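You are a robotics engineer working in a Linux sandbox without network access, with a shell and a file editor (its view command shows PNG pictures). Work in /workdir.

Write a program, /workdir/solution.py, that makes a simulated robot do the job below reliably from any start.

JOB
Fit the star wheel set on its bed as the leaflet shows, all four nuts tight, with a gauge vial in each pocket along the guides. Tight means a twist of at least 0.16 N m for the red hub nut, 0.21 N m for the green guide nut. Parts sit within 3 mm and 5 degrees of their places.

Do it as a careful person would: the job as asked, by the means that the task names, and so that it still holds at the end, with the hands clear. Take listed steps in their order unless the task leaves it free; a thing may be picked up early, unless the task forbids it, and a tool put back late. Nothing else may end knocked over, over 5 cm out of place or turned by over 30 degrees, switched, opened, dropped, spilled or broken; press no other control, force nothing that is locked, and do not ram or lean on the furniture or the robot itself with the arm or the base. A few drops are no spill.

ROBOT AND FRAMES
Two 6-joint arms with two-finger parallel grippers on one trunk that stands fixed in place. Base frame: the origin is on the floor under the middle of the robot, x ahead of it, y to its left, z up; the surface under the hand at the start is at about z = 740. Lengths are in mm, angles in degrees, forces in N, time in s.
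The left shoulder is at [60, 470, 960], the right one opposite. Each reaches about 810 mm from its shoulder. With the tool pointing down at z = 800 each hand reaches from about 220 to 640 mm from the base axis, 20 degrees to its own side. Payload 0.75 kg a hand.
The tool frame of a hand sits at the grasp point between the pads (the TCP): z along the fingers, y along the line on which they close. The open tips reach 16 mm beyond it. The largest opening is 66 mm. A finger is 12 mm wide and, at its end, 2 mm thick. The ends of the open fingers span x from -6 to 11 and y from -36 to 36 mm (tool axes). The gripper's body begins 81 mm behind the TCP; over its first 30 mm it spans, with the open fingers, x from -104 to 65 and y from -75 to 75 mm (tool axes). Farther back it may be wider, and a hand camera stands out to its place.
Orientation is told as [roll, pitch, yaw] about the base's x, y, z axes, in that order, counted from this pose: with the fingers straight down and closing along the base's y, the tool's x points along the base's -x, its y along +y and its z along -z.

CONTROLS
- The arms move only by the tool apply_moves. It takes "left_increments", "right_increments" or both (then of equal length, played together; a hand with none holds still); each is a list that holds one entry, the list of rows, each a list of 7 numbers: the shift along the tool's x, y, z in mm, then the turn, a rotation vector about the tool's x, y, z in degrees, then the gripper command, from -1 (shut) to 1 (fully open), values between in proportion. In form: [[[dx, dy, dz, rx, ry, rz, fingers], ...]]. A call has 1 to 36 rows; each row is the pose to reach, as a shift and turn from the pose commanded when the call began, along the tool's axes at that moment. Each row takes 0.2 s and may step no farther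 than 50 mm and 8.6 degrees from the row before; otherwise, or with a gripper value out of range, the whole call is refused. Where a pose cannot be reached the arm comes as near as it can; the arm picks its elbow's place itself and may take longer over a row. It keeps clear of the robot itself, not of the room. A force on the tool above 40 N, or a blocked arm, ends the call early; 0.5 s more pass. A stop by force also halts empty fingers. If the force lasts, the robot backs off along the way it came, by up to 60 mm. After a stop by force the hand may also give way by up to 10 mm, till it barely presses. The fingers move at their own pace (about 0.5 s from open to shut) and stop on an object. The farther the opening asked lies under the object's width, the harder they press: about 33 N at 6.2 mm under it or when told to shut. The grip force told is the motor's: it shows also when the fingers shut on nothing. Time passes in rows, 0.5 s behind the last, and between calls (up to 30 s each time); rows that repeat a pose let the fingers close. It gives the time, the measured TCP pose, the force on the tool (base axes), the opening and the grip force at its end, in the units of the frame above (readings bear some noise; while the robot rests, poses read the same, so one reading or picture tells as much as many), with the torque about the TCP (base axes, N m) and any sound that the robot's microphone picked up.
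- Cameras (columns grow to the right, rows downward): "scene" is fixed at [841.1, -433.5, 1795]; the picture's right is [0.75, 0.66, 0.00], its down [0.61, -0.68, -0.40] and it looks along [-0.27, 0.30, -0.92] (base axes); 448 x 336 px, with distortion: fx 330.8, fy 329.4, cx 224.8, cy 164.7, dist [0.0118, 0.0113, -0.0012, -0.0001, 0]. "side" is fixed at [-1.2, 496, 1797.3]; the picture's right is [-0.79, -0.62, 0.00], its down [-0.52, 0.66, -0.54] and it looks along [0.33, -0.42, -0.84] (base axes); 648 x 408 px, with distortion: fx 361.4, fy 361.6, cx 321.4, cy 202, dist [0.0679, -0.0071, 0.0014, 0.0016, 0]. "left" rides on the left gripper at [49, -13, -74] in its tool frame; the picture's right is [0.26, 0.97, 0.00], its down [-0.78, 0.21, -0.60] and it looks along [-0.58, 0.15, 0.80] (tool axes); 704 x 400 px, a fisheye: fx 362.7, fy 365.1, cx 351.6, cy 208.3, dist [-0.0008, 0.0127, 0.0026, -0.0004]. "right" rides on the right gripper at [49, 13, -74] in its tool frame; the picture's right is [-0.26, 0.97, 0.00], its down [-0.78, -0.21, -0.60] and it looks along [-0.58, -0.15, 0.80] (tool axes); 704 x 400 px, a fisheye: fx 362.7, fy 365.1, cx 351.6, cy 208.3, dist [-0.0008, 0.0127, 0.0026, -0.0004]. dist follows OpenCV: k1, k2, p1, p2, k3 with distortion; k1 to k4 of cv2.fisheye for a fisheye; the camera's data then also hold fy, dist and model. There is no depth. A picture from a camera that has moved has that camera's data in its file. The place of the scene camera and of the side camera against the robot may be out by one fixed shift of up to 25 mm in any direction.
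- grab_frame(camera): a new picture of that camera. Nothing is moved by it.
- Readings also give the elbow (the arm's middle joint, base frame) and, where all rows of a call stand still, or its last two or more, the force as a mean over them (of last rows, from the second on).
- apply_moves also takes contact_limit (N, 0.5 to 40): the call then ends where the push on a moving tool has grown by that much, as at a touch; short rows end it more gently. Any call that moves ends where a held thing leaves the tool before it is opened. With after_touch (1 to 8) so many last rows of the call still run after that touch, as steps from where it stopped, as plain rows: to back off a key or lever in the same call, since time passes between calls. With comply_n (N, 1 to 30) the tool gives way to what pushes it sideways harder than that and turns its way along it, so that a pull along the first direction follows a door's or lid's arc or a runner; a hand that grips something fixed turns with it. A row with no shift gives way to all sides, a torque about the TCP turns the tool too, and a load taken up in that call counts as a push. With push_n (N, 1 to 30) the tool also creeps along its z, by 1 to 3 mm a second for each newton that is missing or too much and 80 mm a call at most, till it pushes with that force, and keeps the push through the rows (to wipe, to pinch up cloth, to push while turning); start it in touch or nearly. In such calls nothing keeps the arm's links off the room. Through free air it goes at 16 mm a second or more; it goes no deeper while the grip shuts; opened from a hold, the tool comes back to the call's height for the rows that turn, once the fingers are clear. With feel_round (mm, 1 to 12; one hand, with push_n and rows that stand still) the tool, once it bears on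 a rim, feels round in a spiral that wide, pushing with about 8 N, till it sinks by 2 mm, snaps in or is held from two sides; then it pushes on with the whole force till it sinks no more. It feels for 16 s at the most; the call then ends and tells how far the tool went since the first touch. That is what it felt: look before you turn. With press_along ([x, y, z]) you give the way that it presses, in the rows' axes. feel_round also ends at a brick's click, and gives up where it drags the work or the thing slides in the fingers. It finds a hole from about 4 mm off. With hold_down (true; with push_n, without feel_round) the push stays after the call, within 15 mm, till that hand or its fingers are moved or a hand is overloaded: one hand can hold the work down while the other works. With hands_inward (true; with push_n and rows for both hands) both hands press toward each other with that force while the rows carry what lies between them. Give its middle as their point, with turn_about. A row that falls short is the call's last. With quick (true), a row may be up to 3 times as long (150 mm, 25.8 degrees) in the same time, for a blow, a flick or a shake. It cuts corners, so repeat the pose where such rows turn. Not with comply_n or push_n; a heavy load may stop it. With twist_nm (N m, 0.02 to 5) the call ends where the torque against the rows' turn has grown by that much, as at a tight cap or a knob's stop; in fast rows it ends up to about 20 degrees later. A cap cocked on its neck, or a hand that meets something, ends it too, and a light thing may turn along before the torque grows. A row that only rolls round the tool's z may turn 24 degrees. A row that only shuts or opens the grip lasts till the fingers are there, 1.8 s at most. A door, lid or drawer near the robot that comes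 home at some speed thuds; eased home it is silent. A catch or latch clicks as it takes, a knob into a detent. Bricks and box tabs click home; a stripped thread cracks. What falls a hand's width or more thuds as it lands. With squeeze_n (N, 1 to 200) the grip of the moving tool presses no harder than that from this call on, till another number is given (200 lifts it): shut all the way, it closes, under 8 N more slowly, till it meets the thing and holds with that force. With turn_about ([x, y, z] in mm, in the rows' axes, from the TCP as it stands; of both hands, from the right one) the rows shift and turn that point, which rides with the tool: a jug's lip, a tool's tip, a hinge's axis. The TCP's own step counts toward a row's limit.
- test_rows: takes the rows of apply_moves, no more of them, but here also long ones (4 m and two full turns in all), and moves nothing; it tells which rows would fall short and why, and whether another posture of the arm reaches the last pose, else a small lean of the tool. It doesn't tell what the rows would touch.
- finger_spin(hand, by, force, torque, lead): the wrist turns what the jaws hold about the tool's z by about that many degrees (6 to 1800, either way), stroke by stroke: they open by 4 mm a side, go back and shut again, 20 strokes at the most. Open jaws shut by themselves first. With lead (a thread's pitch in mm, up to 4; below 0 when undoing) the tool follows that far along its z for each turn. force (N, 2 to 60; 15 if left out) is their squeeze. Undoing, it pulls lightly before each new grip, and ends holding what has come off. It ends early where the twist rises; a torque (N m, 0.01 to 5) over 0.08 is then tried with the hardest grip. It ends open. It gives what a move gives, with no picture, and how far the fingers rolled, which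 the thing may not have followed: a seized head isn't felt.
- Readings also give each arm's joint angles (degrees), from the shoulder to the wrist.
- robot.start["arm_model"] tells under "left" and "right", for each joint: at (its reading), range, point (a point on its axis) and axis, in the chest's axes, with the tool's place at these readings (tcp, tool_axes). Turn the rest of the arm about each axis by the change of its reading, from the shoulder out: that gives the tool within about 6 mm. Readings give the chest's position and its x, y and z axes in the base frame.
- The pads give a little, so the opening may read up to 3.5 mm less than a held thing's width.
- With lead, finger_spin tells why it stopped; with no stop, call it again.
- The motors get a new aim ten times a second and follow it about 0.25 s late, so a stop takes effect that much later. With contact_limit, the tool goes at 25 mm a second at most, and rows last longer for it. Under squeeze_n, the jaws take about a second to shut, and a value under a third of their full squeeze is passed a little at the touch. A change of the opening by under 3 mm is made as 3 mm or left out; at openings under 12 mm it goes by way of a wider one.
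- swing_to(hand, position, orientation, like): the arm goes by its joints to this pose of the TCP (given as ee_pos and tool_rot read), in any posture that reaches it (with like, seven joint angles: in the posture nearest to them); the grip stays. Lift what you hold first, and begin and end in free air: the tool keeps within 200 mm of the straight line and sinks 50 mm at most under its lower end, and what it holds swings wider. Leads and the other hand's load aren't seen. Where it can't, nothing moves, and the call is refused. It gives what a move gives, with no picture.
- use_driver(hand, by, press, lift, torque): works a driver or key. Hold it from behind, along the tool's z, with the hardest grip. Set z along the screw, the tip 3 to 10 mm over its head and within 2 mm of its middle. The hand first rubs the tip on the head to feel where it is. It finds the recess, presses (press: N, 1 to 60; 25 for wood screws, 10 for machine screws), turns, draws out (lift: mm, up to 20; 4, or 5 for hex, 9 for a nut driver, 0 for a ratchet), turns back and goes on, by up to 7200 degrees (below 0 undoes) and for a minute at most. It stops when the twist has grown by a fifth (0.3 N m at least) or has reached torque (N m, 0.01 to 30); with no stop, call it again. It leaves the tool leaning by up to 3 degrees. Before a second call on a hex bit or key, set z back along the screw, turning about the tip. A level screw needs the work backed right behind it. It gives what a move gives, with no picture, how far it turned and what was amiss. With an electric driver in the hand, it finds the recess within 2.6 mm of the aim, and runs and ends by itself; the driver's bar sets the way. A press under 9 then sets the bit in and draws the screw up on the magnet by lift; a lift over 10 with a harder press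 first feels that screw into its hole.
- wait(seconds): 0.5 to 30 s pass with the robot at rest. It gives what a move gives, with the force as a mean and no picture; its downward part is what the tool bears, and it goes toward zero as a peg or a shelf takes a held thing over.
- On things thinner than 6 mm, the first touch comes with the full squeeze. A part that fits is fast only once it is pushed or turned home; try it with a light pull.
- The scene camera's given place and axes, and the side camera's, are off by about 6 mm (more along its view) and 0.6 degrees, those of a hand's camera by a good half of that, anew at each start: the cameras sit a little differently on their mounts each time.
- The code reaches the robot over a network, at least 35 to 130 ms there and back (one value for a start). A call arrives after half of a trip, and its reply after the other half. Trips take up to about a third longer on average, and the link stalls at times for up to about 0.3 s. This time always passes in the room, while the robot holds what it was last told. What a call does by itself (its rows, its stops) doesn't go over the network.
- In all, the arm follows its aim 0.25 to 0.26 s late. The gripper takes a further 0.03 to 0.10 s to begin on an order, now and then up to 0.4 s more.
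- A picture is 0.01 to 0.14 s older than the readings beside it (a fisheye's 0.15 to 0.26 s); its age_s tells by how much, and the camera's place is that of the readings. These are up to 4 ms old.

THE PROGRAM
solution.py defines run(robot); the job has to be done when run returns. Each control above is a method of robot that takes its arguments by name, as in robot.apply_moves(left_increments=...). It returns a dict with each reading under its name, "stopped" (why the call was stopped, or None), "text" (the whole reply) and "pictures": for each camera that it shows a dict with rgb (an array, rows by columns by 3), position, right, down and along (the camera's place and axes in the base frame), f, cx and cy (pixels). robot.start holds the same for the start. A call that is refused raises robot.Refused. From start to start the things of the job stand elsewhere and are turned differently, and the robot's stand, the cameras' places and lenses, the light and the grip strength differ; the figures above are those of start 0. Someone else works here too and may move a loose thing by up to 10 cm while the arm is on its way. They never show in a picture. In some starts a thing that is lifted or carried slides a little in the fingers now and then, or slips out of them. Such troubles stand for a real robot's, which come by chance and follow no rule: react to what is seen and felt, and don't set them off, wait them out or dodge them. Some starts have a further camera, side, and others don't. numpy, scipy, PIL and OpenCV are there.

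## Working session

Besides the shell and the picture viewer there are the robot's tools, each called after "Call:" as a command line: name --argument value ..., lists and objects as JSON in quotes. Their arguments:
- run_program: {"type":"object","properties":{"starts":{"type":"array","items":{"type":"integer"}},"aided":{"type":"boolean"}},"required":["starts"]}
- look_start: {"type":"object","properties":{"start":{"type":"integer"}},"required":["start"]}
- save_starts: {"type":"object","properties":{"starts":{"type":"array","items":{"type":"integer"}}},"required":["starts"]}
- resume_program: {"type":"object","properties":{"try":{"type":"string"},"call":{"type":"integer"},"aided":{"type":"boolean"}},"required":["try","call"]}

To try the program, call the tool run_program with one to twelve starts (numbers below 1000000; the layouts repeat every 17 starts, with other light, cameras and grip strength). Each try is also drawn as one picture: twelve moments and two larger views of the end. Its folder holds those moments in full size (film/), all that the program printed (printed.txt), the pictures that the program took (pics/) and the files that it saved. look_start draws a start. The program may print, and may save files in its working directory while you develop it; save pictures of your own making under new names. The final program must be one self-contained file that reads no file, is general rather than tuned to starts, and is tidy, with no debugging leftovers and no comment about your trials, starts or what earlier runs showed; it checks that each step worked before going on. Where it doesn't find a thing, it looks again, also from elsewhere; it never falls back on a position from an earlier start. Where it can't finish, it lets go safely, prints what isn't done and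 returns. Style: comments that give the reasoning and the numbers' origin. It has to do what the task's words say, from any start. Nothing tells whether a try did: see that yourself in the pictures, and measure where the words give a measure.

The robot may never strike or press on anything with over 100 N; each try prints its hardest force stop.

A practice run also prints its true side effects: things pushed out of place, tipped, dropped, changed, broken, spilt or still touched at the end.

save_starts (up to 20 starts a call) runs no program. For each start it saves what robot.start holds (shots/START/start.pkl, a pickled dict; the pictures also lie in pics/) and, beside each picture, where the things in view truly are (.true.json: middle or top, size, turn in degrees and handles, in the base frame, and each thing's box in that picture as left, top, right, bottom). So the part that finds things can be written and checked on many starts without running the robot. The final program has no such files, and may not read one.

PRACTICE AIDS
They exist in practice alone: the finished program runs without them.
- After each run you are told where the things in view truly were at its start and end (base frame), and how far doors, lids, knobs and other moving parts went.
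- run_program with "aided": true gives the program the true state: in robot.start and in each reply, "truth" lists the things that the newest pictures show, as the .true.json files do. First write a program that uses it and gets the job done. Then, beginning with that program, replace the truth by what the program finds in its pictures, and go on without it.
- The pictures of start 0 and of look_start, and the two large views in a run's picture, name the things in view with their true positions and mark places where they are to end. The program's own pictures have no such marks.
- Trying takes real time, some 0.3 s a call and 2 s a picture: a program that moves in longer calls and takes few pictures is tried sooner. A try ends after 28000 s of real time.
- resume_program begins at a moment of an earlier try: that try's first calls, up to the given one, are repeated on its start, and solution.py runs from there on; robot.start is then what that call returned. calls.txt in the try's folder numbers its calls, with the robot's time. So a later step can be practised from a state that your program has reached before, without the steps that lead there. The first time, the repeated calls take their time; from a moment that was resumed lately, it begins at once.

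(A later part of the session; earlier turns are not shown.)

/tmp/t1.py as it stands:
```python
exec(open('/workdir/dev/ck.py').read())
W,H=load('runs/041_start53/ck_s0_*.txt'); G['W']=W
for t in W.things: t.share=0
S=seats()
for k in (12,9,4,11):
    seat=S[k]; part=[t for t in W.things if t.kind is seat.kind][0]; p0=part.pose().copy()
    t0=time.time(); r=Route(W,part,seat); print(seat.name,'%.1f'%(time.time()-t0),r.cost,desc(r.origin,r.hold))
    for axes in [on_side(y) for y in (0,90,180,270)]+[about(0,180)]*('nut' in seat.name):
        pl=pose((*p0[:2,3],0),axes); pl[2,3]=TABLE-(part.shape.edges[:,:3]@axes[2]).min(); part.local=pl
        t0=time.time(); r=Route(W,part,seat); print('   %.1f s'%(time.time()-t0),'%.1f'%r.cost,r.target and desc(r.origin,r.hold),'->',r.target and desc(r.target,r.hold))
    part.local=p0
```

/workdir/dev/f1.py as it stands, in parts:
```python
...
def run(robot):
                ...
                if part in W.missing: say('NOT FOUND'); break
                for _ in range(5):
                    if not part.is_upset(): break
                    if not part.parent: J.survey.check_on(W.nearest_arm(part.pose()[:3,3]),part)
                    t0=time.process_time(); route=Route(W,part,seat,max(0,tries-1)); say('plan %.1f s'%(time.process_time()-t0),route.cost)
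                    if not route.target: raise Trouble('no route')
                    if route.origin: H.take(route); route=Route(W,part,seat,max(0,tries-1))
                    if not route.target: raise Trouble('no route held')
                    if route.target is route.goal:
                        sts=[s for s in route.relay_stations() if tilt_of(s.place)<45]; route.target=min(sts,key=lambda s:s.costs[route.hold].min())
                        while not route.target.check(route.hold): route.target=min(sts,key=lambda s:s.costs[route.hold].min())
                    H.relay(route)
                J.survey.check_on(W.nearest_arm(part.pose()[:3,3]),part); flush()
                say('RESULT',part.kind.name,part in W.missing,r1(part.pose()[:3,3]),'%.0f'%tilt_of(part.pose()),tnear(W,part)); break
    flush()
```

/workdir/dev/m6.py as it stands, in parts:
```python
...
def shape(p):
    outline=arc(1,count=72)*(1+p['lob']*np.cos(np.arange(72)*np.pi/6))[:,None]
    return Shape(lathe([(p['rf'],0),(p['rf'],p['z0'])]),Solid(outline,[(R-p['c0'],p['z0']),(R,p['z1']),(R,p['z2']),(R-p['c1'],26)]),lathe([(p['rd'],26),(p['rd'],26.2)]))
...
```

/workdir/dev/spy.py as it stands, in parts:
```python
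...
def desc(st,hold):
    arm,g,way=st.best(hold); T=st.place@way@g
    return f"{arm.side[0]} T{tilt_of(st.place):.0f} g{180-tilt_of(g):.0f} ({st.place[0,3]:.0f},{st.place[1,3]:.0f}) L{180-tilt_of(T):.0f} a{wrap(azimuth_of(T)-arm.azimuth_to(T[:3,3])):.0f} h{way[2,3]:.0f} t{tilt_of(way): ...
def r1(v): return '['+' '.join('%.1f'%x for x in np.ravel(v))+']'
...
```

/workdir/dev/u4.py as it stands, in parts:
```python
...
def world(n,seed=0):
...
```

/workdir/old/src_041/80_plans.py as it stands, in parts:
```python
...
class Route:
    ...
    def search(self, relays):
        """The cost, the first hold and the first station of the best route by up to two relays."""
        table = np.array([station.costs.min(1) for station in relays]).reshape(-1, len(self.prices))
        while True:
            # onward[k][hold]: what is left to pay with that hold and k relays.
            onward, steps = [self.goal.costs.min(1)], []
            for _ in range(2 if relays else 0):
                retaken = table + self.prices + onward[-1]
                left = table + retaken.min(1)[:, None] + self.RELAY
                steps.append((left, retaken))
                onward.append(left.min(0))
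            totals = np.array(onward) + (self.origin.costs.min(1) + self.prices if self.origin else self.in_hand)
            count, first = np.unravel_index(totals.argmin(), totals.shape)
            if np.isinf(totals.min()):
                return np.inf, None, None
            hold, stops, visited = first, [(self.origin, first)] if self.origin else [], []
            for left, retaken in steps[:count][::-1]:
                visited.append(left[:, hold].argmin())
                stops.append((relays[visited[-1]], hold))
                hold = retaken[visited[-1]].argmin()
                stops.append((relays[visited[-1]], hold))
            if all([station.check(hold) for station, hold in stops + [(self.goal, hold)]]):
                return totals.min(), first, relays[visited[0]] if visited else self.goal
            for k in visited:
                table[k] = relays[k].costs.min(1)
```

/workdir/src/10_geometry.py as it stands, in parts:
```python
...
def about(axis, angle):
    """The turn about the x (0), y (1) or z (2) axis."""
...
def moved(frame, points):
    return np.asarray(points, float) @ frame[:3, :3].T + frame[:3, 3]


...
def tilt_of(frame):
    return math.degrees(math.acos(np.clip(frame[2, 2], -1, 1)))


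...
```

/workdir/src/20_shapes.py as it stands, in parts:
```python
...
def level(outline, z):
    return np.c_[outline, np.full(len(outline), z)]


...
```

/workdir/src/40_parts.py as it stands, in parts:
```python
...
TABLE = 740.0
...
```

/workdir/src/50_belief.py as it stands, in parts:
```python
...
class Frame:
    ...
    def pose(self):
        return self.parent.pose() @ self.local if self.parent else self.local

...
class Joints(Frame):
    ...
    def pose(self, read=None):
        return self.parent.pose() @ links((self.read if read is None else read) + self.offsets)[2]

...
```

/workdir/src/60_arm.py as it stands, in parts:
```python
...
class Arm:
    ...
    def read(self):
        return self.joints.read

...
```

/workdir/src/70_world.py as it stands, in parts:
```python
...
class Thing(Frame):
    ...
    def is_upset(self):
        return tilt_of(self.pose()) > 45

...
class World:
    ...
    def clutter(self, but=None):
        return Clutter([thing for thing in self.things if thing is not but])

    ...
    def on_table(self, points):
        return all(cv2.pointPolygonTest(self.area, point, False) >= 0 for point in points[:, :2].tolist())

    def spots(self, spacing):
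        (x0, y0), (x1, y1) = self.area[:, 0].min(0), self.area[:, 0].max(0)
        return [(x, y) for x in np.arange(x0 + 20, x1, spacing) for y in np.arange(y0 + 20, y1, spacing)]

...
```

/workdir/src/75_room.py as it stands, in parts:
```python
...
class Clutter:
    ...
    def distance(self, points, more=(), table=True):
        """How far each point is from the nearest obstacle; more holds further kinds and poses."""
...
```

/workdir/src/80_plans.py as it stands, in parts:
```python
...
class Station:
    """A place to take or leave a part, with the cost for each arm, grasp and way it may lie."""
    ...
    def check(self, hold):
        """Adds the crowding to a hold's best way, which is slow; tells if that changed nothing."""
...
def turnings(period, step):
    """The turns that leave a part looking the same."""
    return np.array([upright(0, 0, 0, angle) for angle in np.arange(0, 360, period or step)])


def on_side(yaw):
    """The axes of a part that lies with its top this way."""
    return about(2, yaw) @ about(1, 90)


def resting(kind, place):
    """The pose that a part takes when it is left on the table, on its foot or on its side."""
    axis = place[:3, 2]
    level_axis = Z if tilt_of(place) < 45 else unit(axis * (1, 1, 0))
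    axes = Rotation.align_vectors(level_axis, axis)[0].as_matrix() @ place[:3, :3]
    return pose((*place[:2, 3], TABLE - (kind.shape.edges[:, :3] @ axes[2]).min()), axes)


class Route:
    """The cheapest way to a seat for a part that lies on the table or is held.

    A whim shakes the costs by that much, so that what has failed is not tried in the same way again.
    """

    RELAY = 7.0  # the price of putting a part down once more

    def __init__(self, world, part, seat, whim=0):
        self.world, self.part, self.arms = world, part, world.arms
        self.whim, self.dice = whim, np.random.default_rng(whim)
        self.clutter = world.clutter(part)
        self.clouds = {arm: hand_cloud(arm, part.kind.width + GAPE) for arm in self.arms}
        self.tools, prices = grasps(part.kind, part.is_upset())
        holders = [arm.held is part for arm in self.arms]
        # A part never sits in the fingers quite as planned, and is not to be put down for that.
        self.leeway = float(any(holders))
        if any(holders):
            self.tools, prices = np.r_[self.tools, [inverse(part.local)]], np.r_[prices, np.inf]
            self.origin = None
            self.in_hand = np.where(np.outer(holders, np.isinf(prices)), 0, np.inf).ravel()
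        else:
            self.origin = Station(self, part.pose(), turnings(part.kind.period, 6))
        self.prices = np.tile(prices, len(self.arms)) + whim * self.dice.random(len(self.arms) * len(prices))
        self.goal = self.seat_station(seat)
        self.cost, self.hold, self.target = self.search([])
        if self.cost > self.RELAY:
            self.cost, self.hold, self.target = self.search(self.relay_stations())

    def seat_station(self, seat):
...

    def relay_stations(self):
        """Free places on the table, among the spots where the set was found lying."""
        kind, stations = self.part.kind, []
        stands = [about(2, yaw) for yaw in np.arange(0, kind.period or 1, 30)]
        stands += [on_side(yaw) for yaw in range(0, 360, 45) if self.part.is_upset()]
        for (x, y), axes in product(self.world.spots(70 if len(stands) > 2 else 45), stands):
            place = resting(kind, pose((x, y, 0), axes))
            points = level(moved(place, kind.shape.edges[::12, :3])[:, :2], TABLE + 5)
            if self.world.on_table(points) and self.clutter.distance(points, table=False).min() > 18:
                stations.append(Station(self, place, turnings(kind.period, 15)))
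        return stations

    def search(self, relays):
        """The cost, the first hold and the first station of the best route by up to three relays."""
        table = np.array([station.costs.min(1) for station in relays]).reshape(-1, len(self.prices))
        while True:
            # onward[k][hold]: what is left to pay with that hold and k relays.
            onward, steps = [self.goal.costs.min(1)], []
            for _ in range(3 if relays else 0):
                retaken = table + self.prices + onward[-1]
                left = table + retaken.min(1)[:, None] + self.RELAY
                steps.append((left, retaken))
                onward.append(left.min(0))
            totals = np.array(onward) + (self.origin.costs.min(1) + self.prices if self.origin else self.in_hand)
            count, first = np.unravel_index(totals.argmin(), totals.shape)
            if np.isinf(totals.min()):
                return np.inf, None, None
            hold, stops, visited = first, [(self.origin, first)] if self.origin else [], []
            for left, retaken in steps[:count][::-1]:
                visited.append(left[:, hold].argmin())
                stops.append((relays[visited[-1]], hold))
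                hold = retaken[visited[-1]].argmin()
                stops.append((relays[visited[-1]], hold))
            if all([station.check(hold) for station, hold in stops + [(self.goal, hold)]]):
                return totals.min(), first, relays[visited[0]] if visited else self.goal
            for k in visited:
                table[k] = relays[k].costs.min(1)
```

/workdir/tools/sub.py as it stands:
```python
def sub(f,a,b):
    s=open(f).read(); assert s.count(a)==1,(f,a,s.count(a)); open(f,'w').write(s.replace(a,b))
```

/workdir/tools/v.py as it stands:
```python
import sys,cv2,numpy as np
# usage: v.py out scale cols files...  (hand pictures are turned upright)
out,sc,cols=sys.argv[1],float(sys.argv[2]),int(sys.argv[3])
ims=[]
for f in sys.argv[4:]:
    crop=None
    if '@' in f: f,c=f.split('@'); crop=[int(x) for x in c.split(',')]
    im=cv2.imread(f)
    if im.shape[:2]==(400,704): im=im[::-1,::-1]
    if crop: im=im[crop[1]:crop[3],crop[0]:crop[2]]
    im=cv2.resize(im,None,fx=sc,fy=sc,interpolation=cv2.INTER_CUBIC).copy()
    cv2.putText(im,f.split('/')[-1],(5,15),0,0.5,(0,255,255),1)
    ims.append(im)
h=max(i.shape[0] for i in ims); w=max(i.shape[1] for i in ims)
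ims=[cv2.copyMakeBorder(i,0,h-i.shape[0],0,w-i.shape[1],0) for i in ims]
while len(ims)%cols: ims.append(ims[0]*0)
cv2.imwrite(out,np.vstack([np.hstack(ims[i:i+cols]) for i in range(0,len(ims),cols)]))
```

```bash
cd /workdir && cat > /tmp/e3.py <<'EOF'
from sub import sub
f='src/80_plans.py'
a=open(f).read(); i=a.index("    def relay_stations(self):"); j=a.index("    def search(self, relays)")
open(f,'w').write(a[:i]+'''    def free_places(self, stands):
        """For the part with each of these axes, among the spots where the set was found lying."""
        kind, places = self.part.kind, []
        for (x, y), axes in product(self.world.spots(70 if len(stands) > 2 else 45), stands):
            place = resting(kind, pose((x, y, 0), axes))
            points = level(moved(place, kind.shape.edges[::12, :3])[:, :2], TABLE + 5)
            if self.world.on_table(points) and self.clutter.distance(points, table=False).min() > 18:
                places.append(place)
        return places

'''+a[j:])
sub(f,'''        self.goal = self.seat_station(seat)
        self.cost, self.hold, self.target = self.search([])
        if self.cost > self.RELAY:
            self.cost, self.hold, self.target = self.search(self.relay_stations())
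''','''        turns, stands = turnings(part.kind.period, 15), [about(2, yaw) for yaw in range(0, part.kind.period or 1, 30)]
        if part.is_upset():
            self.goal = Station(self, pose(), np.vstack([place @ turns for place in self.free_places(stands)]))
            stands = [on_side(yaw) for yaw in range(0, 360, 45)]
        else:
            self.goal = self.seat_station(seat)
        self.cost, self.hold, self.target = self.search([])
        if self.cost > self.RELAY:
            self.cost, self.hold, self.target = self.search([Station(self, place, turns) for place in self.free_places(stands)])
''')
sub(f,'''by up to three relays''','''by up to two relays''')
sub(f,'''range(3 if relays else 0)''','''range(2 if relays else 0)''')
sub(f,'''    """The cheapest way to a seat for a part that lies on the table or is held.
''','''    """The cheapest way to a seat for a part that is loose or held; an upset part is only stood up.
''')
sub('src/98_job.py','''            if route.target is route.goal:
''','''            if route.target is route.goal and not route.part.is_upset():
''')
sub('dev/f1.py','''                    if route.target is route.goal:
                        sts=[s for s in route.relay_stations() if tilt_of(s.place)<45]; route.target=min(sts,key=lambda s:s.costs[route.hold].min())
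                        while not route.target.check(route.hold): route.target=min(sts,key=lambda s:s.costs[route.hold].min())
''','')
sub('dev/spy.py','''T{tilt_of(st.place):.0f} g{180-tilt_of(g):.0f} ({st.place[0,3]:.0f},{st.place[1,3]:.0f})''','''T{tilt_of(st.place@way):.0f} g{180-tilt_of(g):.0f} ({(st.place@way)[0,3]:.0f},{(st.place@way)[1,3]:.0f})''')
sub('dev/spy.py',''' h{way[2,3]:.0f} t{tilt_of(way):.0f}''',''' h{way[2,3]%740:.0f}''')
EOF
PYTHONPATH=tools python /tmp/e3.py; python tools/build.py dev/h.py dev/spy.py dev/f1.py && timeout 550 python /tmp/t1.py
```

```text
the vial at 22.5 degrees 0.3 7.613880380082117 r T0 g8 (520,-201) L8 a-0 h0 c0.0 q[40, 79, -1, 52]
   1.5 s 8.7 r T90 g90 (520,-201) L0 a-27 h0 c0.0 q[62, 44, -1, 72] -> r T90 g90 (420,-355) L0 a-15 h0 c0.0 q[34, 101, -1, 44]
   0.5 s 1.7 r T90 g75 (520,-201) L16 a54 h0 c0.7 q[62, 46, -17, 77] -> r T0 g75 (575,-200) L75 a2 h0 c0.0 q[45, 112, -5, -53]
   0.5 s 1.5 r T90 g62 (520,-201) L28 a146 h0 c0.7 q[34, 109, -52, 23] -> r T0 g62 (575,-335) L62 a0 h0 c0.0 q[34, 121, -1, -39]
   0.6 s 3.3 r T90 g62 (520,-201) L29 a-114 h0 c1.0 q[44, 85, 34, 54] -> r T0 g62 (575,-335) L62 a0 h0 c0.0 q[34, 122, -1, -40]
the left green nut 0.0 0.2823283967951261 l T0 g18 (345,198) L18 a-28 h0 c0.2 q[24, 123, -30, 19]
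   0.4 s 0.7 l T90 g54 (345,198) L36 a41 h0 c0.1 q[51, 76, -21, 83] -> l T0 g54 (485,250) L54 a-3 h0 c0.0 q[35, 127, 3, -38]
   0.4 s 1.3 l T90 g54 (345,198) L36 a131 h0 c0.6 q[28, 129, -82, 31] -> l T0 g54 (485,250) L54 a-3 h0 c0.0 q[35, 127, 3, -38]
   0.4 s 1.3 l T90 g62 (345,198) L28 a-133 h0 c0.5 q[25, 128, 63, 25] -> l T0 g62 (530,250) L62 a-5 h0 c0.0 q[41, 120, 7, -45]
   0.4 s 0.7 l T90 g54 (345,198) L36 a-43 h0 c0.1 q[51, 77, 17, 82] -> l T0 g54 (485,250) L54 a-3 h0 c0.0 q[35, 127, 3, -38]
   1.3 s 11.0 l T180 g150 (345,198) L30 a-16 h0 c0.0 q[48, 80, 4, 80] -> l T90 g150 (420,-5) L60 a8 h0 c0.2 q[49, 97, -24, -29]
the left spacer 0.5 7.1189837815565475 r T0 g8 (558,-141) L8 a-3 h0 c0.0 q[58, 54, -2, 59]
   1.7 s 8.8 r T90 g105 (558,-141) L15 a-33 h0 c0.1 q[57, 57, -12, 53] -> r T90 g105 (350,-145) L15 a-3 h0 c0.0 q[31, 111, -5, 22]
   1.8 s 8.9 r T90 g105 (558,-141) L15 a56 h0 c0.2 q[60, 51, 13, 61] -> r T90 g105 (350,-145) L15 a-3 h0 c0.0 q[31, 111, -5, 22]
   0.5 s 1.2 r T90 g50 (558,-141) L40 a146 h0 c0.7 q[48, 87, -65, 28] -> r T0 g50 (485,-335) L50 a-3 h0 c0.0 q[33, 134, 5, -38]
   4.5 s 9.4 r T90 g90 (558,-141) L0 a-122 h0 c0.7 q[63, 42, -1, 73] -> r T90 g90 (350,-285) L0 a-31 h0 c0.0 q[25, 121, -2, 33]
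the red nut 0.0 0.9098451903271285 l T0 g32 (379,93) L32 a-48 h0 c0.6 q[37, 101, -54, 33]
   3.1 s 8.7 l T90 g66 (379,93) L24 a48 h0 c0.1 q[60, 51, -18, 86] -> l T90 g66 (420,275) L24 a-16 h0 c0.0 q[48, 75, 3, 78]
   0.3 s 1.4 l T90 g62 (379,93) L28 a138 h0 c0.6 q[34, 106, -49, 28] -> l T0 g62 (530,250) L62 a-5 h0 c0.0 q[41, 120, 7, -46]
   0.3 s 1.4 l T90 g62 (379,93) L28 a-128 h0 c0.6 q[36, 101, 42, 35] -> l T0 g62 (530,250) L62 a-5 h0 c0.0 q[41, 120, 7, -46]
   0.5 s 1.4 r T90 g50 (379,93) L40 a-149 h0 c0.7 q[52, 75, 50, 28] -> r T0 g50 (485,-335) L50 a12 h0 c0.2 q[31, 133, -26, -37]
   1.2 s 11.0 l T180 g150 (379,93) L30 a-69 h0 c0.2 q[56, 64, 24, 76] -> l T90 g150 (420,-5) L60 a8 h0 c0.1 q[48, 97, -24, -28]
```

Call:
run_program --starts '[52,57,60,64,66,55]' --aided true

```text
start 52: the program ran to its end; ended at 295 s after 224 calls; force stops 1, the hardest at 40 N; side effects: pressed on isolator right with the arm or base; picture: runs/042_start52/film.png
truly, at the start (base frame, mm): shaft collar middle [330.0, -290.0, 746.0], turned 137.0 degrees; star wheel middle [684.0, -182.0, 751.0], turned -77.0 degrees; curved guide middle [564.0, 340.0, 745.0], turned -103.0 degrees; star wheel middle [659.0, -345.0, 751.0], turned 87.0 degrees; curved guide middle [720.0, 317.0, 745.0], turned -89.0 degrees; post spacer middle [465.0, -166.0, 746.0], turned -22.0 degrees; post spacer middle [396.0, -176.0, 746.0], turned -40.0 degrees; post spacer middle [531.0, -227.0, 746.0], turned -9.0 degrees; gauge vial middle [443.0, 139.0, 771.0], turned -119.0 degrees; gauge vial middle [528.0, -161.0, 771.0], turned -26.0 degrees; gauge vial middle [459.0, -94.0, 771.0], turned 80.0 degrees; gauge vial middle [404.0, -380.0, 771.0], turned -99.0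 degrees; red hub nut middle [466.0, 20.0, 753.0], turned 56.0 degrees; green guide nut middle [325.0, 211.0, 753.0], turned -92.0 degrees; green guide nut middle [356.0, -52.0, 753.0], turned -117.0 degrees; green guide nut middle [372.0, 361.0, 753.0], turned 166.0 degrees
truly, at the end (base frame, mm): shaft collar middle [330.0, -290.0, 746.0], turned 137.0 degrees; star wheel middle [684.0, -182.0, 751.0], turned -77.0 degrees; curved guide middle [564.0, 340.0, 745.0], turned -103.0 degrees; star wheel middle [659.0, -345.0, 751.0], turned 87.0 degrees; curved guide middle [720.0, 317.0, 745.0], turned -89.0 degrees; post spacer middle [465.0, -166.0, 746.0], turned -22.0 degrees; post spacer middle [396.0, -176.0, 746.0], turned -40.0 degrees; post spacer middle [531.0, -227.0, 746.0], turned -9.0 degrees; gauge vial middle [443.0, 139.0, 771.0], turned -119.0 degrees; gauge vial middle [528.0, -161.0, 771.0], turned -26.0 degrees; gauge vial middle [459.0, -94.0, 771.0], turned 80.0 degrees; gauge vial middle [404.0, -380.0, 771.0], turned -99.0 degrees; red hub nut middle [466.0, 20.0, 753.0], turned 56.0 degrees; green guide nut middle [325.0, 211.0, 753.0], turned -92.0 degrees; green guide nut middle [356.0, -52.0, 753.0], turned -117.0 degrees; green guide nut middle [372.0, 361.0, 753.0], turned 166.0 degrees
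n53 the right arm was stopped: stopped (right hand): the force on the tool passed its limit at 40 N (the readings are from after the stop); the commanded pose is now the measured one
n147 the right arm was stopped: stopped (right hand): the arm was blocked; the commanded pose is now the measured one
n150 the right arm was stopped: stopped (right hand): the arm was blocked (upper arm on something outside); the commanded pose is now the measured one
n153 the right arm was stopped: stopped (right hand): the arm was blocked (upper arm on something outside); the commanded pose is now the measured one
n186 the left arm was stopped: stopped (left hand): the arm was blocked; the commanded pose is now the measured one
n189 the left arm was stopped: stopped (left hand): the arm was blocked (upper arm on something outside); the commanded pose is now the measured one
n192 the left arm was stopped: stopped (left hand): the arm was blocked (upper arm on something outside); the commanded pose is now the measured one
n195 the left arm was stopped: stopped (left hand): the arm was blocked (upper arm on something outside); the commanded pose is now the measured one
n198 the left arm was stopped: stopped (left hand): the arm was blocked (upper arm on something outside); the commanded pose is now the measured one
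n201 the left arm was stopped: stopped (left hand): the arm was blocked (upper arm on something outside); the commanded pose is now the measured one
n205 the left arm was stopped: stopped (left hand): the arm was blocked (upper arm on something outside); the commanded pose is now the measured one
n211 the left arm was stopped: stopped (left hand): the arm was blocked (upper arm on something outside); the commanded pose is now the measured one
n217 the left arm was stopped: stopped (left hand): the arm was blocked (upper arm on something outside); the commanded pose is now the measured one

start 57: the program ran to its end; ended at 319 s after 234 calls; force stops 0; side effects: pressed on isolator right with the arm or base; picture: runs/042_start57/film.png
truly, at the start (base frame, mm): shaft collar middle [370.0, -289.0, 746.0], turned -149.0 degrees; star wheel middle [693.0, -203.0, 751.0], turned -72.0 degrees; curved guide middle [586.0, 295.0, 745.0], turned -90.0 degrees; star wheel middle [637.0, -389.0, 751.0], turned -40.0 degrees; curved guide middle [708.0, 270.0, 745.0], turned -92.0 degrees; post spacer middle [516.0, -120.0, 746.0], turned 58.0 degrees; post spacer middle [351.0, -86.0, 746.0], turned 105.0 degrees; post spacer middle [576.0, -230.0, 746.0], turned 11.0 degrees; gauge vial middle [374.0, 326.0, 771.0], turned -131.0 degrees; gauge vial middle [537.0, -175.0, 771.0], turned -12.0 degrees; gauge vial middle [449.0, -28.0, 771.0], turned 39.0 degrees; gauge vial middle [373.0, 113.0, 771.0], turned -22.0 degrees; red hub nut middle [502.0, -270.0, 753.0], turned 71.0 degrees; green guide nut middle [393.0, 380.0, 753.0], turned 73.0 degrees; green guide nut middle [442.0, 286.0, 753.0], turned 28.0 degrees; green guide nut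 middle [426.0, 98.0, 753.0], turned 152.0 degrees
truly, at the end (base frame, mm): shaft collar middle [370.0, -289.0, 746.0], turned -149.0 degrees; star wheel middle [693.0, -203.0, 751.0], turned -72.0 degrees; curved guide middle [586.0, 295.0, 745.0], turned -90.0 degrees; star wheel middle [637.0, -389.0, 751.0], turned -40.0 degrees; curved guide middle [708.0, 270.0, 745.0], turned -92.0 degrees; post spacer middle [516.0, -120.0, 746.0], turned 58.0 degrees; post spacer middle [351.0, -86.0, 746.0], turned 105.0 degrees; post spacer middle [576.0, -230.0, 746.0], turned 11.0 degrees; gauge vial middle [374.0, 326.0, 771.0], turned -131.0 degrees; gauge vial middle [537.0, -175.0, 771.0], turned -12.0 degrees; gauge vial middle [449.0, -28.0, 771.0], turned 39.0 degrees; gauge vial middle [373.0, 113.0, 771.0], turned -22.0 degrees; red hub nut middle [502.0, -270.0, 753.0], turned 71.0 degrees; green guide nut middle [393.0, 380.0, 753.0], turned 73.0 degrees; green guide nut middle [442.0, 286.0, 753.0], turned 28.0 degrees; green guide nut middle [426.0, 98.0, 753.0], turned 152.0 degrees
n153 the right arm was stopped: stopped (right hand): the arm was blocked; the commanded pose is now the measured one
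n156 the right arm was stopped: stopped (right hand): the arm was blocked (upper arm on something outside); the commanded pose is now the measured one
n159 the right arm was stopped: stopped (right hand): the arm was blocked (upper arm on something outside); the commanded pose is now the measured one
n192 the left arm was stopped: stopped (left hand): the arm was blocked; the commanded pose is now the measured one
n195 the left arm was stopped: stopped (left hand): the arm was blocked (upper arm on something outside); the commanded pose is now the measured one
n198 the left arm was stopped: stopped (left hand): the arm was blocked (upper arm on something outside); the commanded pose is now the measured one
  return _methods._mean(a, axis=axis, dtype=dtype,
  ret = um.true_divide(
n201 the left arm was stopped: stopped (left hand): the arm was blocked (upper arm on something outside); the commanded pose is now the measured one
n204 the left arm was stopped: stopped (left hand): the arm was blocked (upper arm on something outside); the commanded pose is now the measured one
n207 the left arm was stopped: stopped (left hand): the arm was blocked (upper arm on something outside); the commanded pose is now the measured one
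n211 the left arm was stopped: stopped (left hand): the arm was blocked (upper arm on something outside); the commanded pose is now the measured one
n217 the left arm was stopped: stopped (left hand): the arm was blocked (upper arm on something outside); the commanded pose is now the measured one
n223 the left arm was stopped: stopped (left hand): the arm was blocked (upper arm on something outside); the commanded pose is now the measured one
n229 the left arm was stopped: stopped (left hand): the arm was blocked (upper arm on something outside); the commanded pose is now the measured one

start 60: the program ran to its end; ended at 523 s after 363 calls; force stops 0; side effects: none; picture: runs/042_start60/film.png
truly, at the start (base frame, mm): shaft collar middle [451.0, -139.0, 746.0], turned 90.0 degrees; star wheel middle [686.0, -201.0, 751.0], turned -77.0 degrees; curved guide middle [568.0, 315.0, 745.0], turned -92.0 degrees; star wheel middle [633.0, -384.0, 751.0], turned 155.0 degrees; curved guide middle [714.0, 288.0, 745.0], turned -87.0 degrees; post spacer middle [512.0, -145.0, 746.0], turned 150.0 degrees; post spacer middle [361.0, -297.0, 746.0], turned -31.0 degrees; post spacer middle [487.0, -265.0, 746.0], turned -116.0 degrees; gauge vial middle [318.0, 256.0, 771.0], turned -126.0 degrees; gauge vial middle [567.0, -164.0, 771.0], turned 177.0 degrees; gauge vial middle [467.0, -3.0, 771.0], turned -28.0 degrees; gauge vial middle [324.0, -205.0, 771.0], turned 92.0 degrees; red hub nut middle [476.0, -206.0, 753.0], turned -21.0 degrees; green guide nut middle [399.0, 98.0, 753.0], turned 41.0 degrees; green guide nut middle [330.0, 159.0, 753.0], turned -63.0 degrees; green guide nut middle [423.0, 199.0, 753.0], turned 62.0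 degrees
truly, at the end (base frame, mm): shaft collar middle [451.0, -139.0, 746.0], turned 90.0 degrees; star wheel middle [686.0, -201.0, 751.0], turned -77.0 degrees; curved guide middle [568.0, 315.0, 745.0], turned -92.0 degrees; star wheel middle [633.0, -384.0, 751.0], turned 155.0 degrees; curved guide middle [714.0, 288.0, 745.0], turned -87.0 degrees; post spacer middle [527.0, -140.0, 746.0], turned 157.0 degrees; post spacer middle [361.0, -297.0, 746.0], turned -31.0 degrees; post spacer middle [487.0, -265.0, 746.0], turned -116.0 degrees; gauge vial middle [318.0, 256.0, 771.0], turned -127.0 degrees; gauge vial middle [567.0, -164.0, 771.0], turned 177.0 degrees; gauge vial middle [467.0, -3.0, 771.0], turned -28.0 degrees; gauge vial middle [322.0, -242.0, 771.0], turned 123.0 degrees; red hub nut middle [476.0, -206.0, 753.0], turned -21.0 degrees; green guide nut middle [324.0, 66.0, 753.0], turned 28.0 degrees; green guide nut middle [330.0, 159.0, 753.0], turned -63.0 degrees; green guide nut middle [462.0, 247.0, 753.0], turned 69.0 degrees

start 64: the program ran to its end; ended at 389 s after 265 calls; force stops 0; side effects: none; picture: runs/042_start64/film.png
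truly, at the start (base frame, mm): shaft collar middle [461.0, 31.0, 746.0], turned 96.0 degrees; star wheel middle [652.0, -188.0, 751.0], turned 146.0 degrees; curved guide middle [570.0, 327.0, 745.0], turned -86.0 degrees; star wheel middle [618.0, -421.0, 751.0], turned 145.0 degrees; curved guide middle [710.0, 277.0, 745.0], turned -88.0 degrees; post spacer middle [440.0, -51.0, 746.0], turned 58.0 degrees; post spacer middle [400.0, 9.0, 746.0], turned -84.0 degrees; post spacer middle [408.0, -340.0, 746.0], turned -145.0 degrees; gauge vial middle [412.0, 183.0, 771.0], turned -38.0 degrees; gauge vial middle [423.0, 341.0, 771.0], turned 151.0 degrees; gauge vial middle [379.0, 113.0, 771.0], turned 73.0 degrees; gauge vial middle [441.0, -139.0, 771.0], turned 6.0 degrees; red hub nut middle [517.0, -267.0, 753.0], turned -83.0 degrees; green guide nut middle [535.0, 512.0, 753.0], turned 176.0 degrees; green guide nut middle [486.0, 190.0, 753.0], turned -74.0 degrees; green guide nut middle [339.0, 242.0, 753.0], turned 155.0 degrees
truly, at the end (base frame, mm): shaft collar middle [461.0, 31.0, 746.0], turned 96.0 degrees; star wheel middle [652.0, -188.0, 751.0], turned 146.0 degrees; curved guide middle [570.0, 327.0, 745.0], turned -86.0 degrees; star wheel middle [618.0, -421.0, 751.0], turned 145.0 degrees; curved guide middle [710.0, 277.0, 745.0], turned -88.0 degrees; post spacer middle [440.0, -51.0, 746.0], turned 58.0 degrees; post spacer middle [400.0, 7.0, 746.0], turned -89.0 degrees; post spacer middle [408.0, -340.0, 746.0], turned -145.0 degrees; gauge vial middle [412.0, 183.0, 771.0], turned -38.0 degrees; gauge vial middle [423.0, 341.0, 771.0], turned 151.0 degrees; gauge vial middle [571.0, 480.0, 771.0], turned 69.0 degrees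; gauge vial middle [441.0, -139.0, 771.0], turned 6.0 degrees; red hub nut middle [359.0, -227.0, 753.0], turned -160.0 degrees; green guide nut middle [569.0, 511.0, 753.0], turned 21.0 degrees; green guide nut middle [486.0, 190.0, 753.0], turned -74.0 degrees; green guide nut middle [339.0, 242.0, 753.0], turned 155.0 degrees

start 66: the program ran to its end; ended at 475 s after 323 calls; force stops 0; side effects: none; picture: runs/042_start66/film.png
truly, at the start (base frame, mm): shaft collar middle [323.0, -42.0, 746.0], turned -135.0 degrees; star wheel middle [642.0, -176.0, 751.0], turned -58.0 degrees; curved guide middle [558.0, 291.0, 745.0], turned 92.0 degrees; star wheel middle [722.0, -395.0, 751.0], turned -92.0 degrees; curved guide middle [733.0, 325.0, 745.0], turned -89.0 degrees; post spacer middle [506.0, -277.0, 746.0], turned -152.0 degrees; post spacer middle [371.0, -226.0, 746.0], turned 115.0 degrees; post spacer middle [508.0, -234.0, 746.0], turned 54.0 degrees; gauge vial middle [427.0, 369.0, 771.0], turned 65.0 degrees; gauge vial middle [490.0, -113.0, 771.0], turned -103.0 degrees; gauge vial middle [486.0, -5.0, 771.0], turned 136.0 degrees; gauge vial middle [503.0, -184.0, 771.0], turned 31.0 degrees; red hub nut middle [358.0, -340.0, 753.0], turned 114.0 degrees; green guide nut middle [322.0, 88.0, 753.0], turned 141.0 degrees; green guide nut middle [407.0, 151.0, 753.0], turned 147.0 degrees; green guide nut middle [500.0, 431.0, 753.0], turned 67.0 degrees
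truly, at the end (base frame, mm): shaft collar middle [323.0, -42.0, 746.0], turned -135.0 degrees; star wheel middle [642.0, -176.0, 751.0], turned -58.0 degrees; curved guide middle [558.0, 291.0, 745.0], turned 92.0 degrees; star wheel middle [722.0, -395.0, 751.0], turned -92.0 degrees; curved guide middle [733.0, 325.0, 745.0], turned -89.0 degrees; post spacer middle [522.0, -266.0, 746.0], turned -131.0 degrees; post spacer middle [371.0, -226.0, 746.0], turned 115.0 degrees; post spacer middle [508.0, -234.0, 746.0], turned 54.0 degrees; gauge vial middle [427.0, 369.0, 771.0], turned 65.0 degrees; gauge vial middle [460.0, -214.0, 771.0], turned 52.0 degrees; gauge vial middle [486.0, -5.0, 771.0], turned 136.0 degrees; gauge vial middle [503.0, -184.0, 771.0], turned 31.0 degrees; red hub nut middle [341.0, -342.0, 757.0], turned -160.0 degrees; green guide nut middle [322.0, 88.0, 753.0], turned 141.0 degrees; green guide nut middle [325.0, 7.0, 753.0], turned 32.0 degrees; green guide nut middle [500.0, 431.0, 753.0], turned 67.0 degrees

start 55: the program ran to its end; ended at 371 s after 256 calls; force stops 0; side effects: none; picture: runs/042_start55/film.png
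truly, at the start (base frame, mm): shaft collar middle [458.0, 223.0, 746.0], turned 94.0 degrees; star wheel middle [701.0, -238.0, 751.0], turned -97.0 degrees; curved guide middle [519.0, 360.0, 745.0], turned -9.0 degrees; star wheel middle [584.0, -287.0, 751.0], turned -133.0 degrees; curved guide middle [713.0, 311.0, 745.0], turned -93.0 degrees; post spacer middle [447.0, -41.0, 746.0], turned 74.0 degrees; post spacer middle [392.0, -329.0, 746.0], turned 3.0 degrees; post spacer middle [455.0, -324.0, 746.0], turned 127.0 degrees; gauge vial middle [611.0, 198.0, 771.0], turned 125.0 degrees; gauge vial middle [392.0, -190.0, 771.0], turned -29.0 degrees; gauge vial middle [506.0, -145.0, 771.0], turned -77.0 degrees; gauge vial middle [478.0, -90.0, 771.0], turned 118.0 degrees; red hub nut middle [358.0, 28.0, 753.0], turned -173.0 degrees; green guide nut middle [542.0, 227.0, 753.0], turned 21.0 degrees; green guide nut middle [334.0, 95.0, 753.0], turned 26.0 degrees; green guide nut middle [333.0, 293.0, 753.0], turned -80.0 degrees
truly, at the end (base frame, mm): shaft collar middle [458.0, 223.0, 746.0], turned 94.0 degrees; star wheel middle [701.0, -238.0, 751.0], turned -97.0 degrees; curved guide middle [519.0, 360.0, 745.0], turned -9.0 degrees; star wheel middle [584.0, -287.0, 751.0], turned -133.0 degrees; curved guide middle [715.0, 317.0, 745.0], turned -95.0 degrees; post spacer middle [461.0, -64.0, 746.0], turned 67.0 degrees; post spacer middle [392.0, -329.0, 746.0], turned 3.0 degrees; post spacer middle [455.0, -324.0, 746.0], turned 127.0 degrees; gauge vial middle [522.0, 342.0, 771.0], turned 97.0 degrees; gauge vial middle [392.0, -190.0, 771.0], turned -29.0 degrees; gauge vial middle [506.0, -145.0, 771.0], turned -77.0 degrees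; gauge vial middle [478.0, -90.0, 771.0], turned 118.0 degrees; red hub nut middle [339.0, 42.0, 753.0], turned -93.0 degrees; green guide nut middle [605.0, 253.0, 753.0], turned 21.0 degrees; green guide nut middle [334.0, 95.0, 753.0], turned 26.0 degrees; green guide nut middle [333.0, 293.0, 753.0], turned -80.0 degrees
```

```bash
cd /workdir && cat tools/m.py; ls runs/042_start52/film runs/042_start52/pics | head -30; python tools/m.py 042 52 47 56; python tools/m.py 042 52 141 153;  python tools/m.py 042 52 180 190; grep -c . runs/042_start52/out.txt; grep "BEARINGS\|Traceback" -A1 runs/042_start5[27]/out.txt | cut -c1-200
```

```text
import pickle,sys,numpy as np
np.set_printoptions(precision=0,suppress=True,linewidth=200)
f=open(f'/workdir/runs/{sys.argv[1]}_start{sys.argv[2]}/moves.pkl','rb')
while 1:
    try: m=pickle.load(f)
    except EOFError: break
    if int(sys.argv[3])<=m[0]<=int(sys.argv[4]): print(m[0],m[1][0],'from',m[2],'to',m[3],'cmd',m[4],m[5],m[6],m[8])
runs/042_start52/film:
00_0s.png
01_27s.png
02_44s.png
03_60s.png
04_77s.png
05_98s.png
06_118s.png
07_141s.png
08_172s.png
09_204s.png
10_241s.png
11_295s.png

runs/042_start52/pics:
000_left.json
000_left.png
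000_right.json
000_right.png
000_scene.json
000_scene.png
000_side.json
000_side.png
004_left.json
004_left.png
010_left.json
010_left.png
016_left.json
016_left.png
022_left.json
48 r from [ 52.  50.  56. -33.  44.  54.] to [ 52.  28.  56. -33.  45.  54.] cmd [ 52.  25.  56. -33.  44.  54.] None [ 0.  2. -2.] 66.0
49 r from [ 52.  28.  56. -33.  45.  54.] to [ 32.  31.  47.  25.  51. -44.] cmd [ 32.  31.  47.  25.  51. -44.] None [-7. -3. -3.] 66.0
50 r from [ 32.  31.  47.  25.  51. -44.] to [ 32.  53.  48.  25.  51. -44.] cmd [ 33.  53.  48.  25.  51. -44.] None [2. 1. 1.] 66.0
53 r from [ 32.  53.  48.  25.  51. -44.] to [ 32.  49.  49.  25.  50. -44.] cmd [ 33.  28.  48.  25.  51. -44.] None [-1.  1. -1.] 66.0
54 r from [ 32.  49.  49.  25.  50. -44.] to [ 32.  26.  48.  25.  51. -44.] cmd [ 33.  24.  48.  25.  51. -44.] None [ 3.  1. -1.] 66.0
55 r from [ 32.  26.  48.  25.  51. -44.] to [48. 17. 49. -0. 86.  1.] cmd [49. 15. 49. -1. 86.  2.] None [5. 6. 3.] 66.0
56 r from [48. 17. 49. -0. 86.  1.] to [49. 40. 48. -1. 86.  2.] cmd [49. 39. 48. -1. 86.  2.] None [-6. -5. -2.] 66.0
141 r from [ 30.   4. 103.  -1.  73.   2.] to [ 30. -10. 103.  -1.  73.   2.] cmd [ 31. -12. 103.  -1.  73.   1.] None [2. 1. 1.] 66.0
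142 r from [ 30. -10. 103.  -1.  73.   2.] to [ 30. -32. 126.  -0.  71.   1.] cmd [ 30. -33. 126.  -0.  71.   1.] None [3. 3. 2.] 66.0
143 r from [ 30. -32. 126.  -0.  71.   1.] to [ 30. -18. 127.  -0.  72.   1.] cmd [ 30. -18. 126.  -0.  72.   1.] None [-1.  1.  1.] 66.0
146 r from [ 30. -18. 127.  -0.  72.   1.] to [ 30. -40. 127.  -0.  72.   1.] cmd [ 30. -41. 126.  -0.  72.   1.] None [ 2.  1. -0.] 66.0
147 r from [ 30. -40. 127.  -0.  72.   1.] to [ 46. -39. 125.  -0.  72.   1.] cmd [ 59. -38. 124.  -1.  71.   2.] None [1. 1. 0.] 66.0
150 r from [ 46. -39. 125.  -0.  72.   1.] to [ 46. -39. 125.  -0.  72.   0.] cmd [ 59. -62. 124.  -1.  71.   2.] None [2. 1. 2.] 66.0
153 r from [ 46. -39. 125.  -0.  72.   1.] to [ 46. -39. 125.   0.  72.  -1.] cmd [ 59. -62. 124.  -1.  71.   2.] None [1. 1. 2.] 66.0
180 l from [-30.   5. 102.  -2.  76.   4.] to [-30. -17. 102.  -2.  76.   4.] cmd [-30. -19. 102.  -2.  76.   4.] None [ 2. -1. -1.] 66.0
181 l from [-30. -17. 102.  -2.  76.   4.] to [-30. -39. 125.  -2.  74.   3.] cmd [-30. -40. 126.  -3.  73.   3.] None [ 2. -1.  3.] 66.0
182 l from [-30. -39. 125.  -2.  74.   3.] to [-30. -17. 126.  -3.  73.   3.] cmd [-30. -17. 126.  -3.  73.   3.] None [ 1. -1.  2.] 66.0
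185 l from [-30. -17. 126.  -3.  73.   3.] to [-29. -39. 126.  -3.  73.   4.] cmd [-30. -40. 126.  -3.  73.   3.] None [ 1. -1.  0.] 66.0
186 l from [-29. -39. 126.  -3.  73.   4.] to [-49. -37. 124.  -2.  73.   3.] cmd [-58. -37. 123.  -2.  73.   3.] None [ 2. -2.  0.] 66.0
189 l from [-49. -37. 124.  -2.  73.   3.] to [-50. -37. 124.  -1.  72.  -1.] cmd [-58. -60. 123.  -2.  73.   3.] None [-2.  2. -2.] 66.0
91
runs/042_start52/out.txt:BEARINGS t252 13 [620.9 31.5 752.2] 179.7 ['[-1.0 -0.0 -0.3 2.5 -1.7 -4.1]', '[-0.4 -0.1 0.1 0.5 0.1 -1.3]']
runs/042_start52/out.txt-checkpoint s0 204
--
runs/042_start57/out.txt:BEARINGS t255 14 [621.9 27.4 752.2] 179.5 ['[-1.6 0.2 -0.1 4.0 -1.7 -1.9]', '[0.3 0.1 0.3 -2.7 0.5 -4.4]']
runs/042_start57/out.txt-checkpoint s0 210
```

View /workdir/runs/042_start52/film.png

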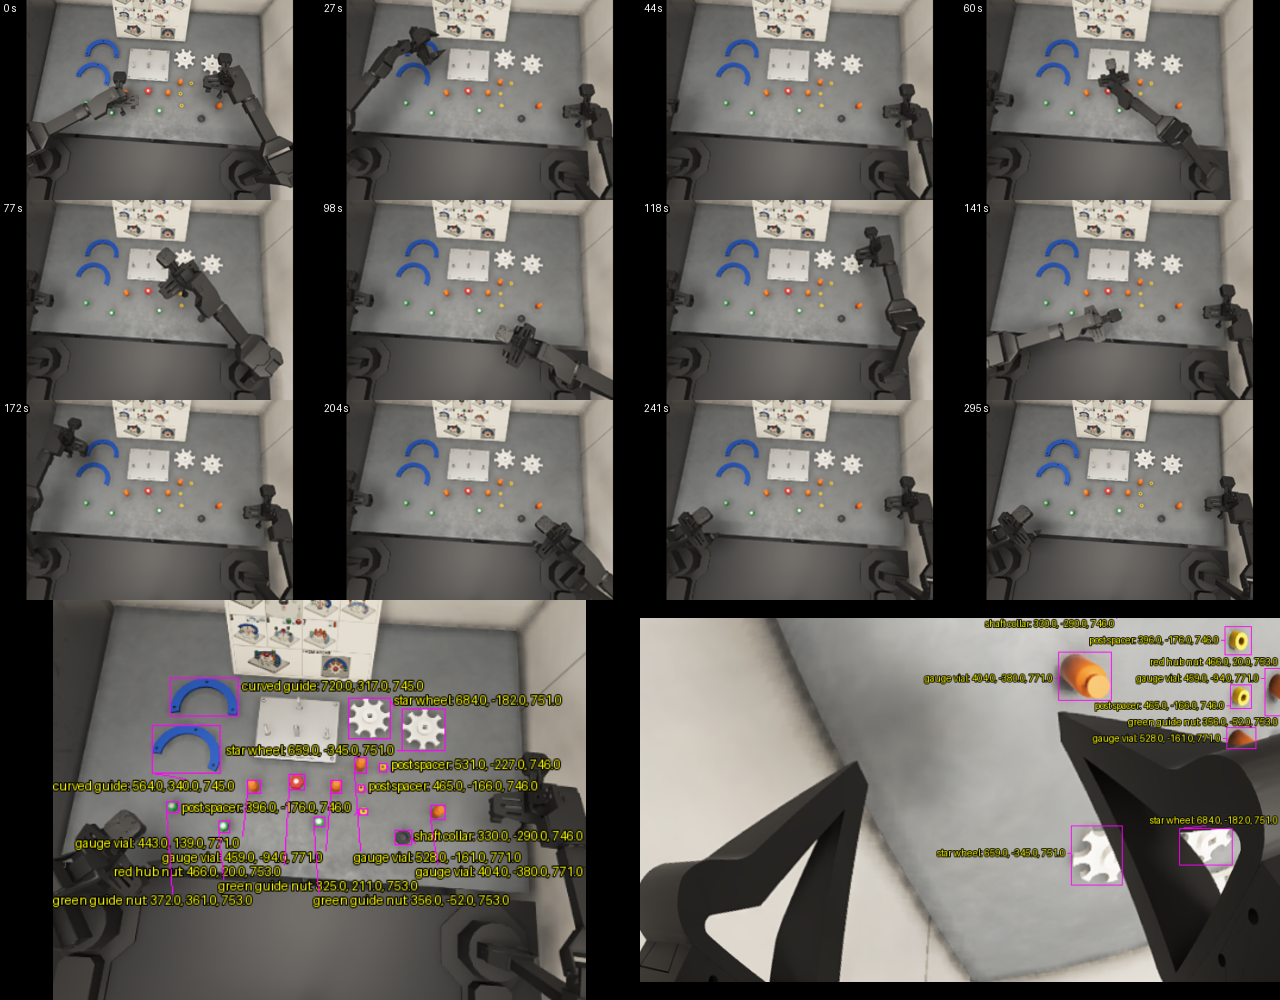

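```bash
cd /workdir && for s in 52 57 60; do head -7 runs/042_start$s/out.txt | cut -c1-330; done; grep -h BEARINGS runs/04[12]*/out.txt runs/039*/out.txt | cut -c1-50; python tools/v.py /tmp/a.png 1.0 2 runs/042_start52/s0004.jpg runs/042_start57/s0004.jpg runs/042_start52/pics/000_side.png runs/042_start52/pics/000_scene.png
```

```text
   look 4 fingers# 0.98 n199 x1 [0.0 1.8 -2.7 0.0 -0.1 -0.1] | fingers# 0.98 n351 x1 [0.1 -0.0 4.8 -0.1 -0.1 0.1] | bed 0.40 n600 x2 [-1.0 -5.1 -1.2 1.5 -0.1 1.4] | bed 0.39 n651 x15 [39.4 11.6 -1.8 -4.6 -1.2 0.4] | bed 0.40 n600 x4 [38.8 -5.1 -1.1 1.6 -0.2 -0.7] | bed 0.47 n660 x1 [23.3 0.8 -7.2 -0.4 -2.4 0.5]
   look 9 bed 0.51 n548 x1 [1.8 -0.1 -0.3 -0.0 -0.1 -0.1]
   look 14 bed 0.61 n781 x5 [-2.1 -7.2 1.5 -0.7 0.8 0.9]
   look 19 bed 0.51 n896 x1 [0.0 -1.0 0.1 -0.0 0.0 0.2]
   look 24 bed 0.59 n833 x1 [0.1 0.2 -0.4 -0.1 -0.1 0.1]
   look 29 bed 0.58 n901 x1 [-0.0 -0.6 0.2 -0.1 0.2 0.1]
   look 37 bed 0.51 n617 x1 [8.2 6.6 -1.2 -0.3 -0.6 -1.3]
   look 4 fingers# 0.99 n275 x3 [3.1 -3.8 -1.1 0.4 0.0 -0.2] | fingers# 0.99 n375 x1 [1.0 0.8 -2.0 0.0 0.0 -0.2] | bed 0.38 n696 x16 [-3.7 16.3 -3.6 -6.4 -2.5 -2.2] | bed 0.40 n580 x10 [42.6 -7.4 -1.4 3.6 2.0 -2.5] | bed 0.49 n647 x3 [20.4 0.8 -7.7 1.8 -4.1 -1.1] | bed 0.38 n701 x20 [37.5 16.5 -3.1 -6.4 -2.7 -0.3] | bed 0.49 n64
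   look 9 bed 0.54 n537 x2 [0.7 -0.6 -2.5 -0.1 -0.1 0.0]
   look 14 bed 0.61 n757 x5 [0.5 -3.1 -0.5 -0.5 0.6 0.3]
   look 19 bed 0.50 n897 x1 [0.4 -1.1 0.1 -0.1 0.1 0.1]
   look 24 bed 0.61 n795 x1 [-0.3 -0.3 -0.6 -0.1 -0.1 0.2]
   look 29 bed 0.56 n883 x2 [-0.1 -0.6 0.2 -0.2 0.2 0.1]
   look 37 bed 0.49 n635 x6 [17.6 -2.9 7.2 -4.6 -3.0 -5.0]
   look 4 fingers# 0.98 n348 x1 [-0.8 -0.8 3.3 0.2 -0.2 -0.0] | fingers# 0.98 n373 x3 [4.3 0.5 0.5 0.3 0.4 -0.2] | bed 0.73 n798 x3 [-3.3 5.8 7.1 -3.0 0.1 -1.6] | bed 0.42 n807 x2 [3.2 -3.2 7.2 2.8 -0.1 -1.7] | bed 0.31 n822 x5 [38.5 -2.2 9.2 -2.4 -4.6 -1.6] | bed 0.72 n801 x11 [-4.5 43.9 7.1 -3.0 0.1 -1.6] | bed 0.39 n814 x9 [0
   look 7 bed 0.74 n807 x0 [0.0 -0.3 -0.5 -0.0 0.1 -0.0]
   look 10 bed 0.73 n957 x2 [-3.3 -3.4 0.9 -0.2 0.3 -0.5]
   look 13 bed 0.69 n995 x0 [-0.4 0.4 0.3 0.1 0.0 0.0]
   look 16 bed 0.75 n803 x0 [0.4 -0.2 -0.4 -0.1 -0.1 0.1]
   look 19 bed 0.68 n980 x1 [-0.2 -0.4 0.4 -0.1 -0.1 -0.2]
   look 23 bed 0.75 n785 x1 [11.2 -13.5 -3.5 -2.2 -1.3 -0.6]
BEARINGS t131 17 [611.7 37.4 752.0] 0.5 ['[-0.2 -0
BEARINGS t129 17 [617.2 29.3 751.8] 0.1 ['[0.8 -0.
BEARINGS t132 17 [562.6 33.1 751.7] 0.4 ['[0.6 -0.
BEARINGS t131 17 [611.6 29.2 751.6] -0.1 ['[-0.3 0
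BEARINGS t128 17 [612.8 35.7 751.7] 0.5 ['[0.0 -0.
BEARINGS t130 17 [616.6 35.6 751.9] 0.2 ['[-0.8 0.
BEARINGS t132 17 [610.3 31.3 751.7] 0.0 ['[0.2 -0.
BEARINGS t130 17 [615.9 29.0 751.7] -0.0 ['[-0.6 -
BEARINGS t252 13 [620.9 31.5 752.2] 179.7 ['[-1.0 
BEARINGS t118 17 [617.2 29.1 751.8] 0.1 ['[0.8 -0.
BEARINGS t255 14 [621.9 27.4 752.2] 179.5 ['[-1.6 
BEARINGS t116 17 [613.4 34.9 751.7] 0.4 ['[-0.0 -0
BEARINGS t120 17 [609.5 31.3 751.7] 0.0 ['[0.2 -0.
BEARINGS t119 17 [616.8 29.4 751.8] 0.0 ['[-0.6 -0
BEARINGS t114 17 [613.8 35.7 752.4] 0.1 ['[-1.5 -0
BEARINGS t125 17 [564.3 25.0 752.4] -0.6 ['[0.3 0.
BEARINGS t127 17 [616.0 28.3 752.4] 0.0 ['[0.7 -0.
BEARINGS t122 17 [617.1 32.0 752.2] 0.3 ['[0.2 -0.
BEARINGS t122 17 [612.3 25.6 752.2] -0.4 ['[-0.6 -
BEARINGS t130 17 [560.7 26.9 752.5] -0.5 ['[-0.2 -
BEARINGS t124 17 [614.0 28.8 752.2] 0.1 ['[0.4 -0.
BEARINGS t141 17 [613.5 26.3 752.2] -0.5 ['[-1.1 0
```

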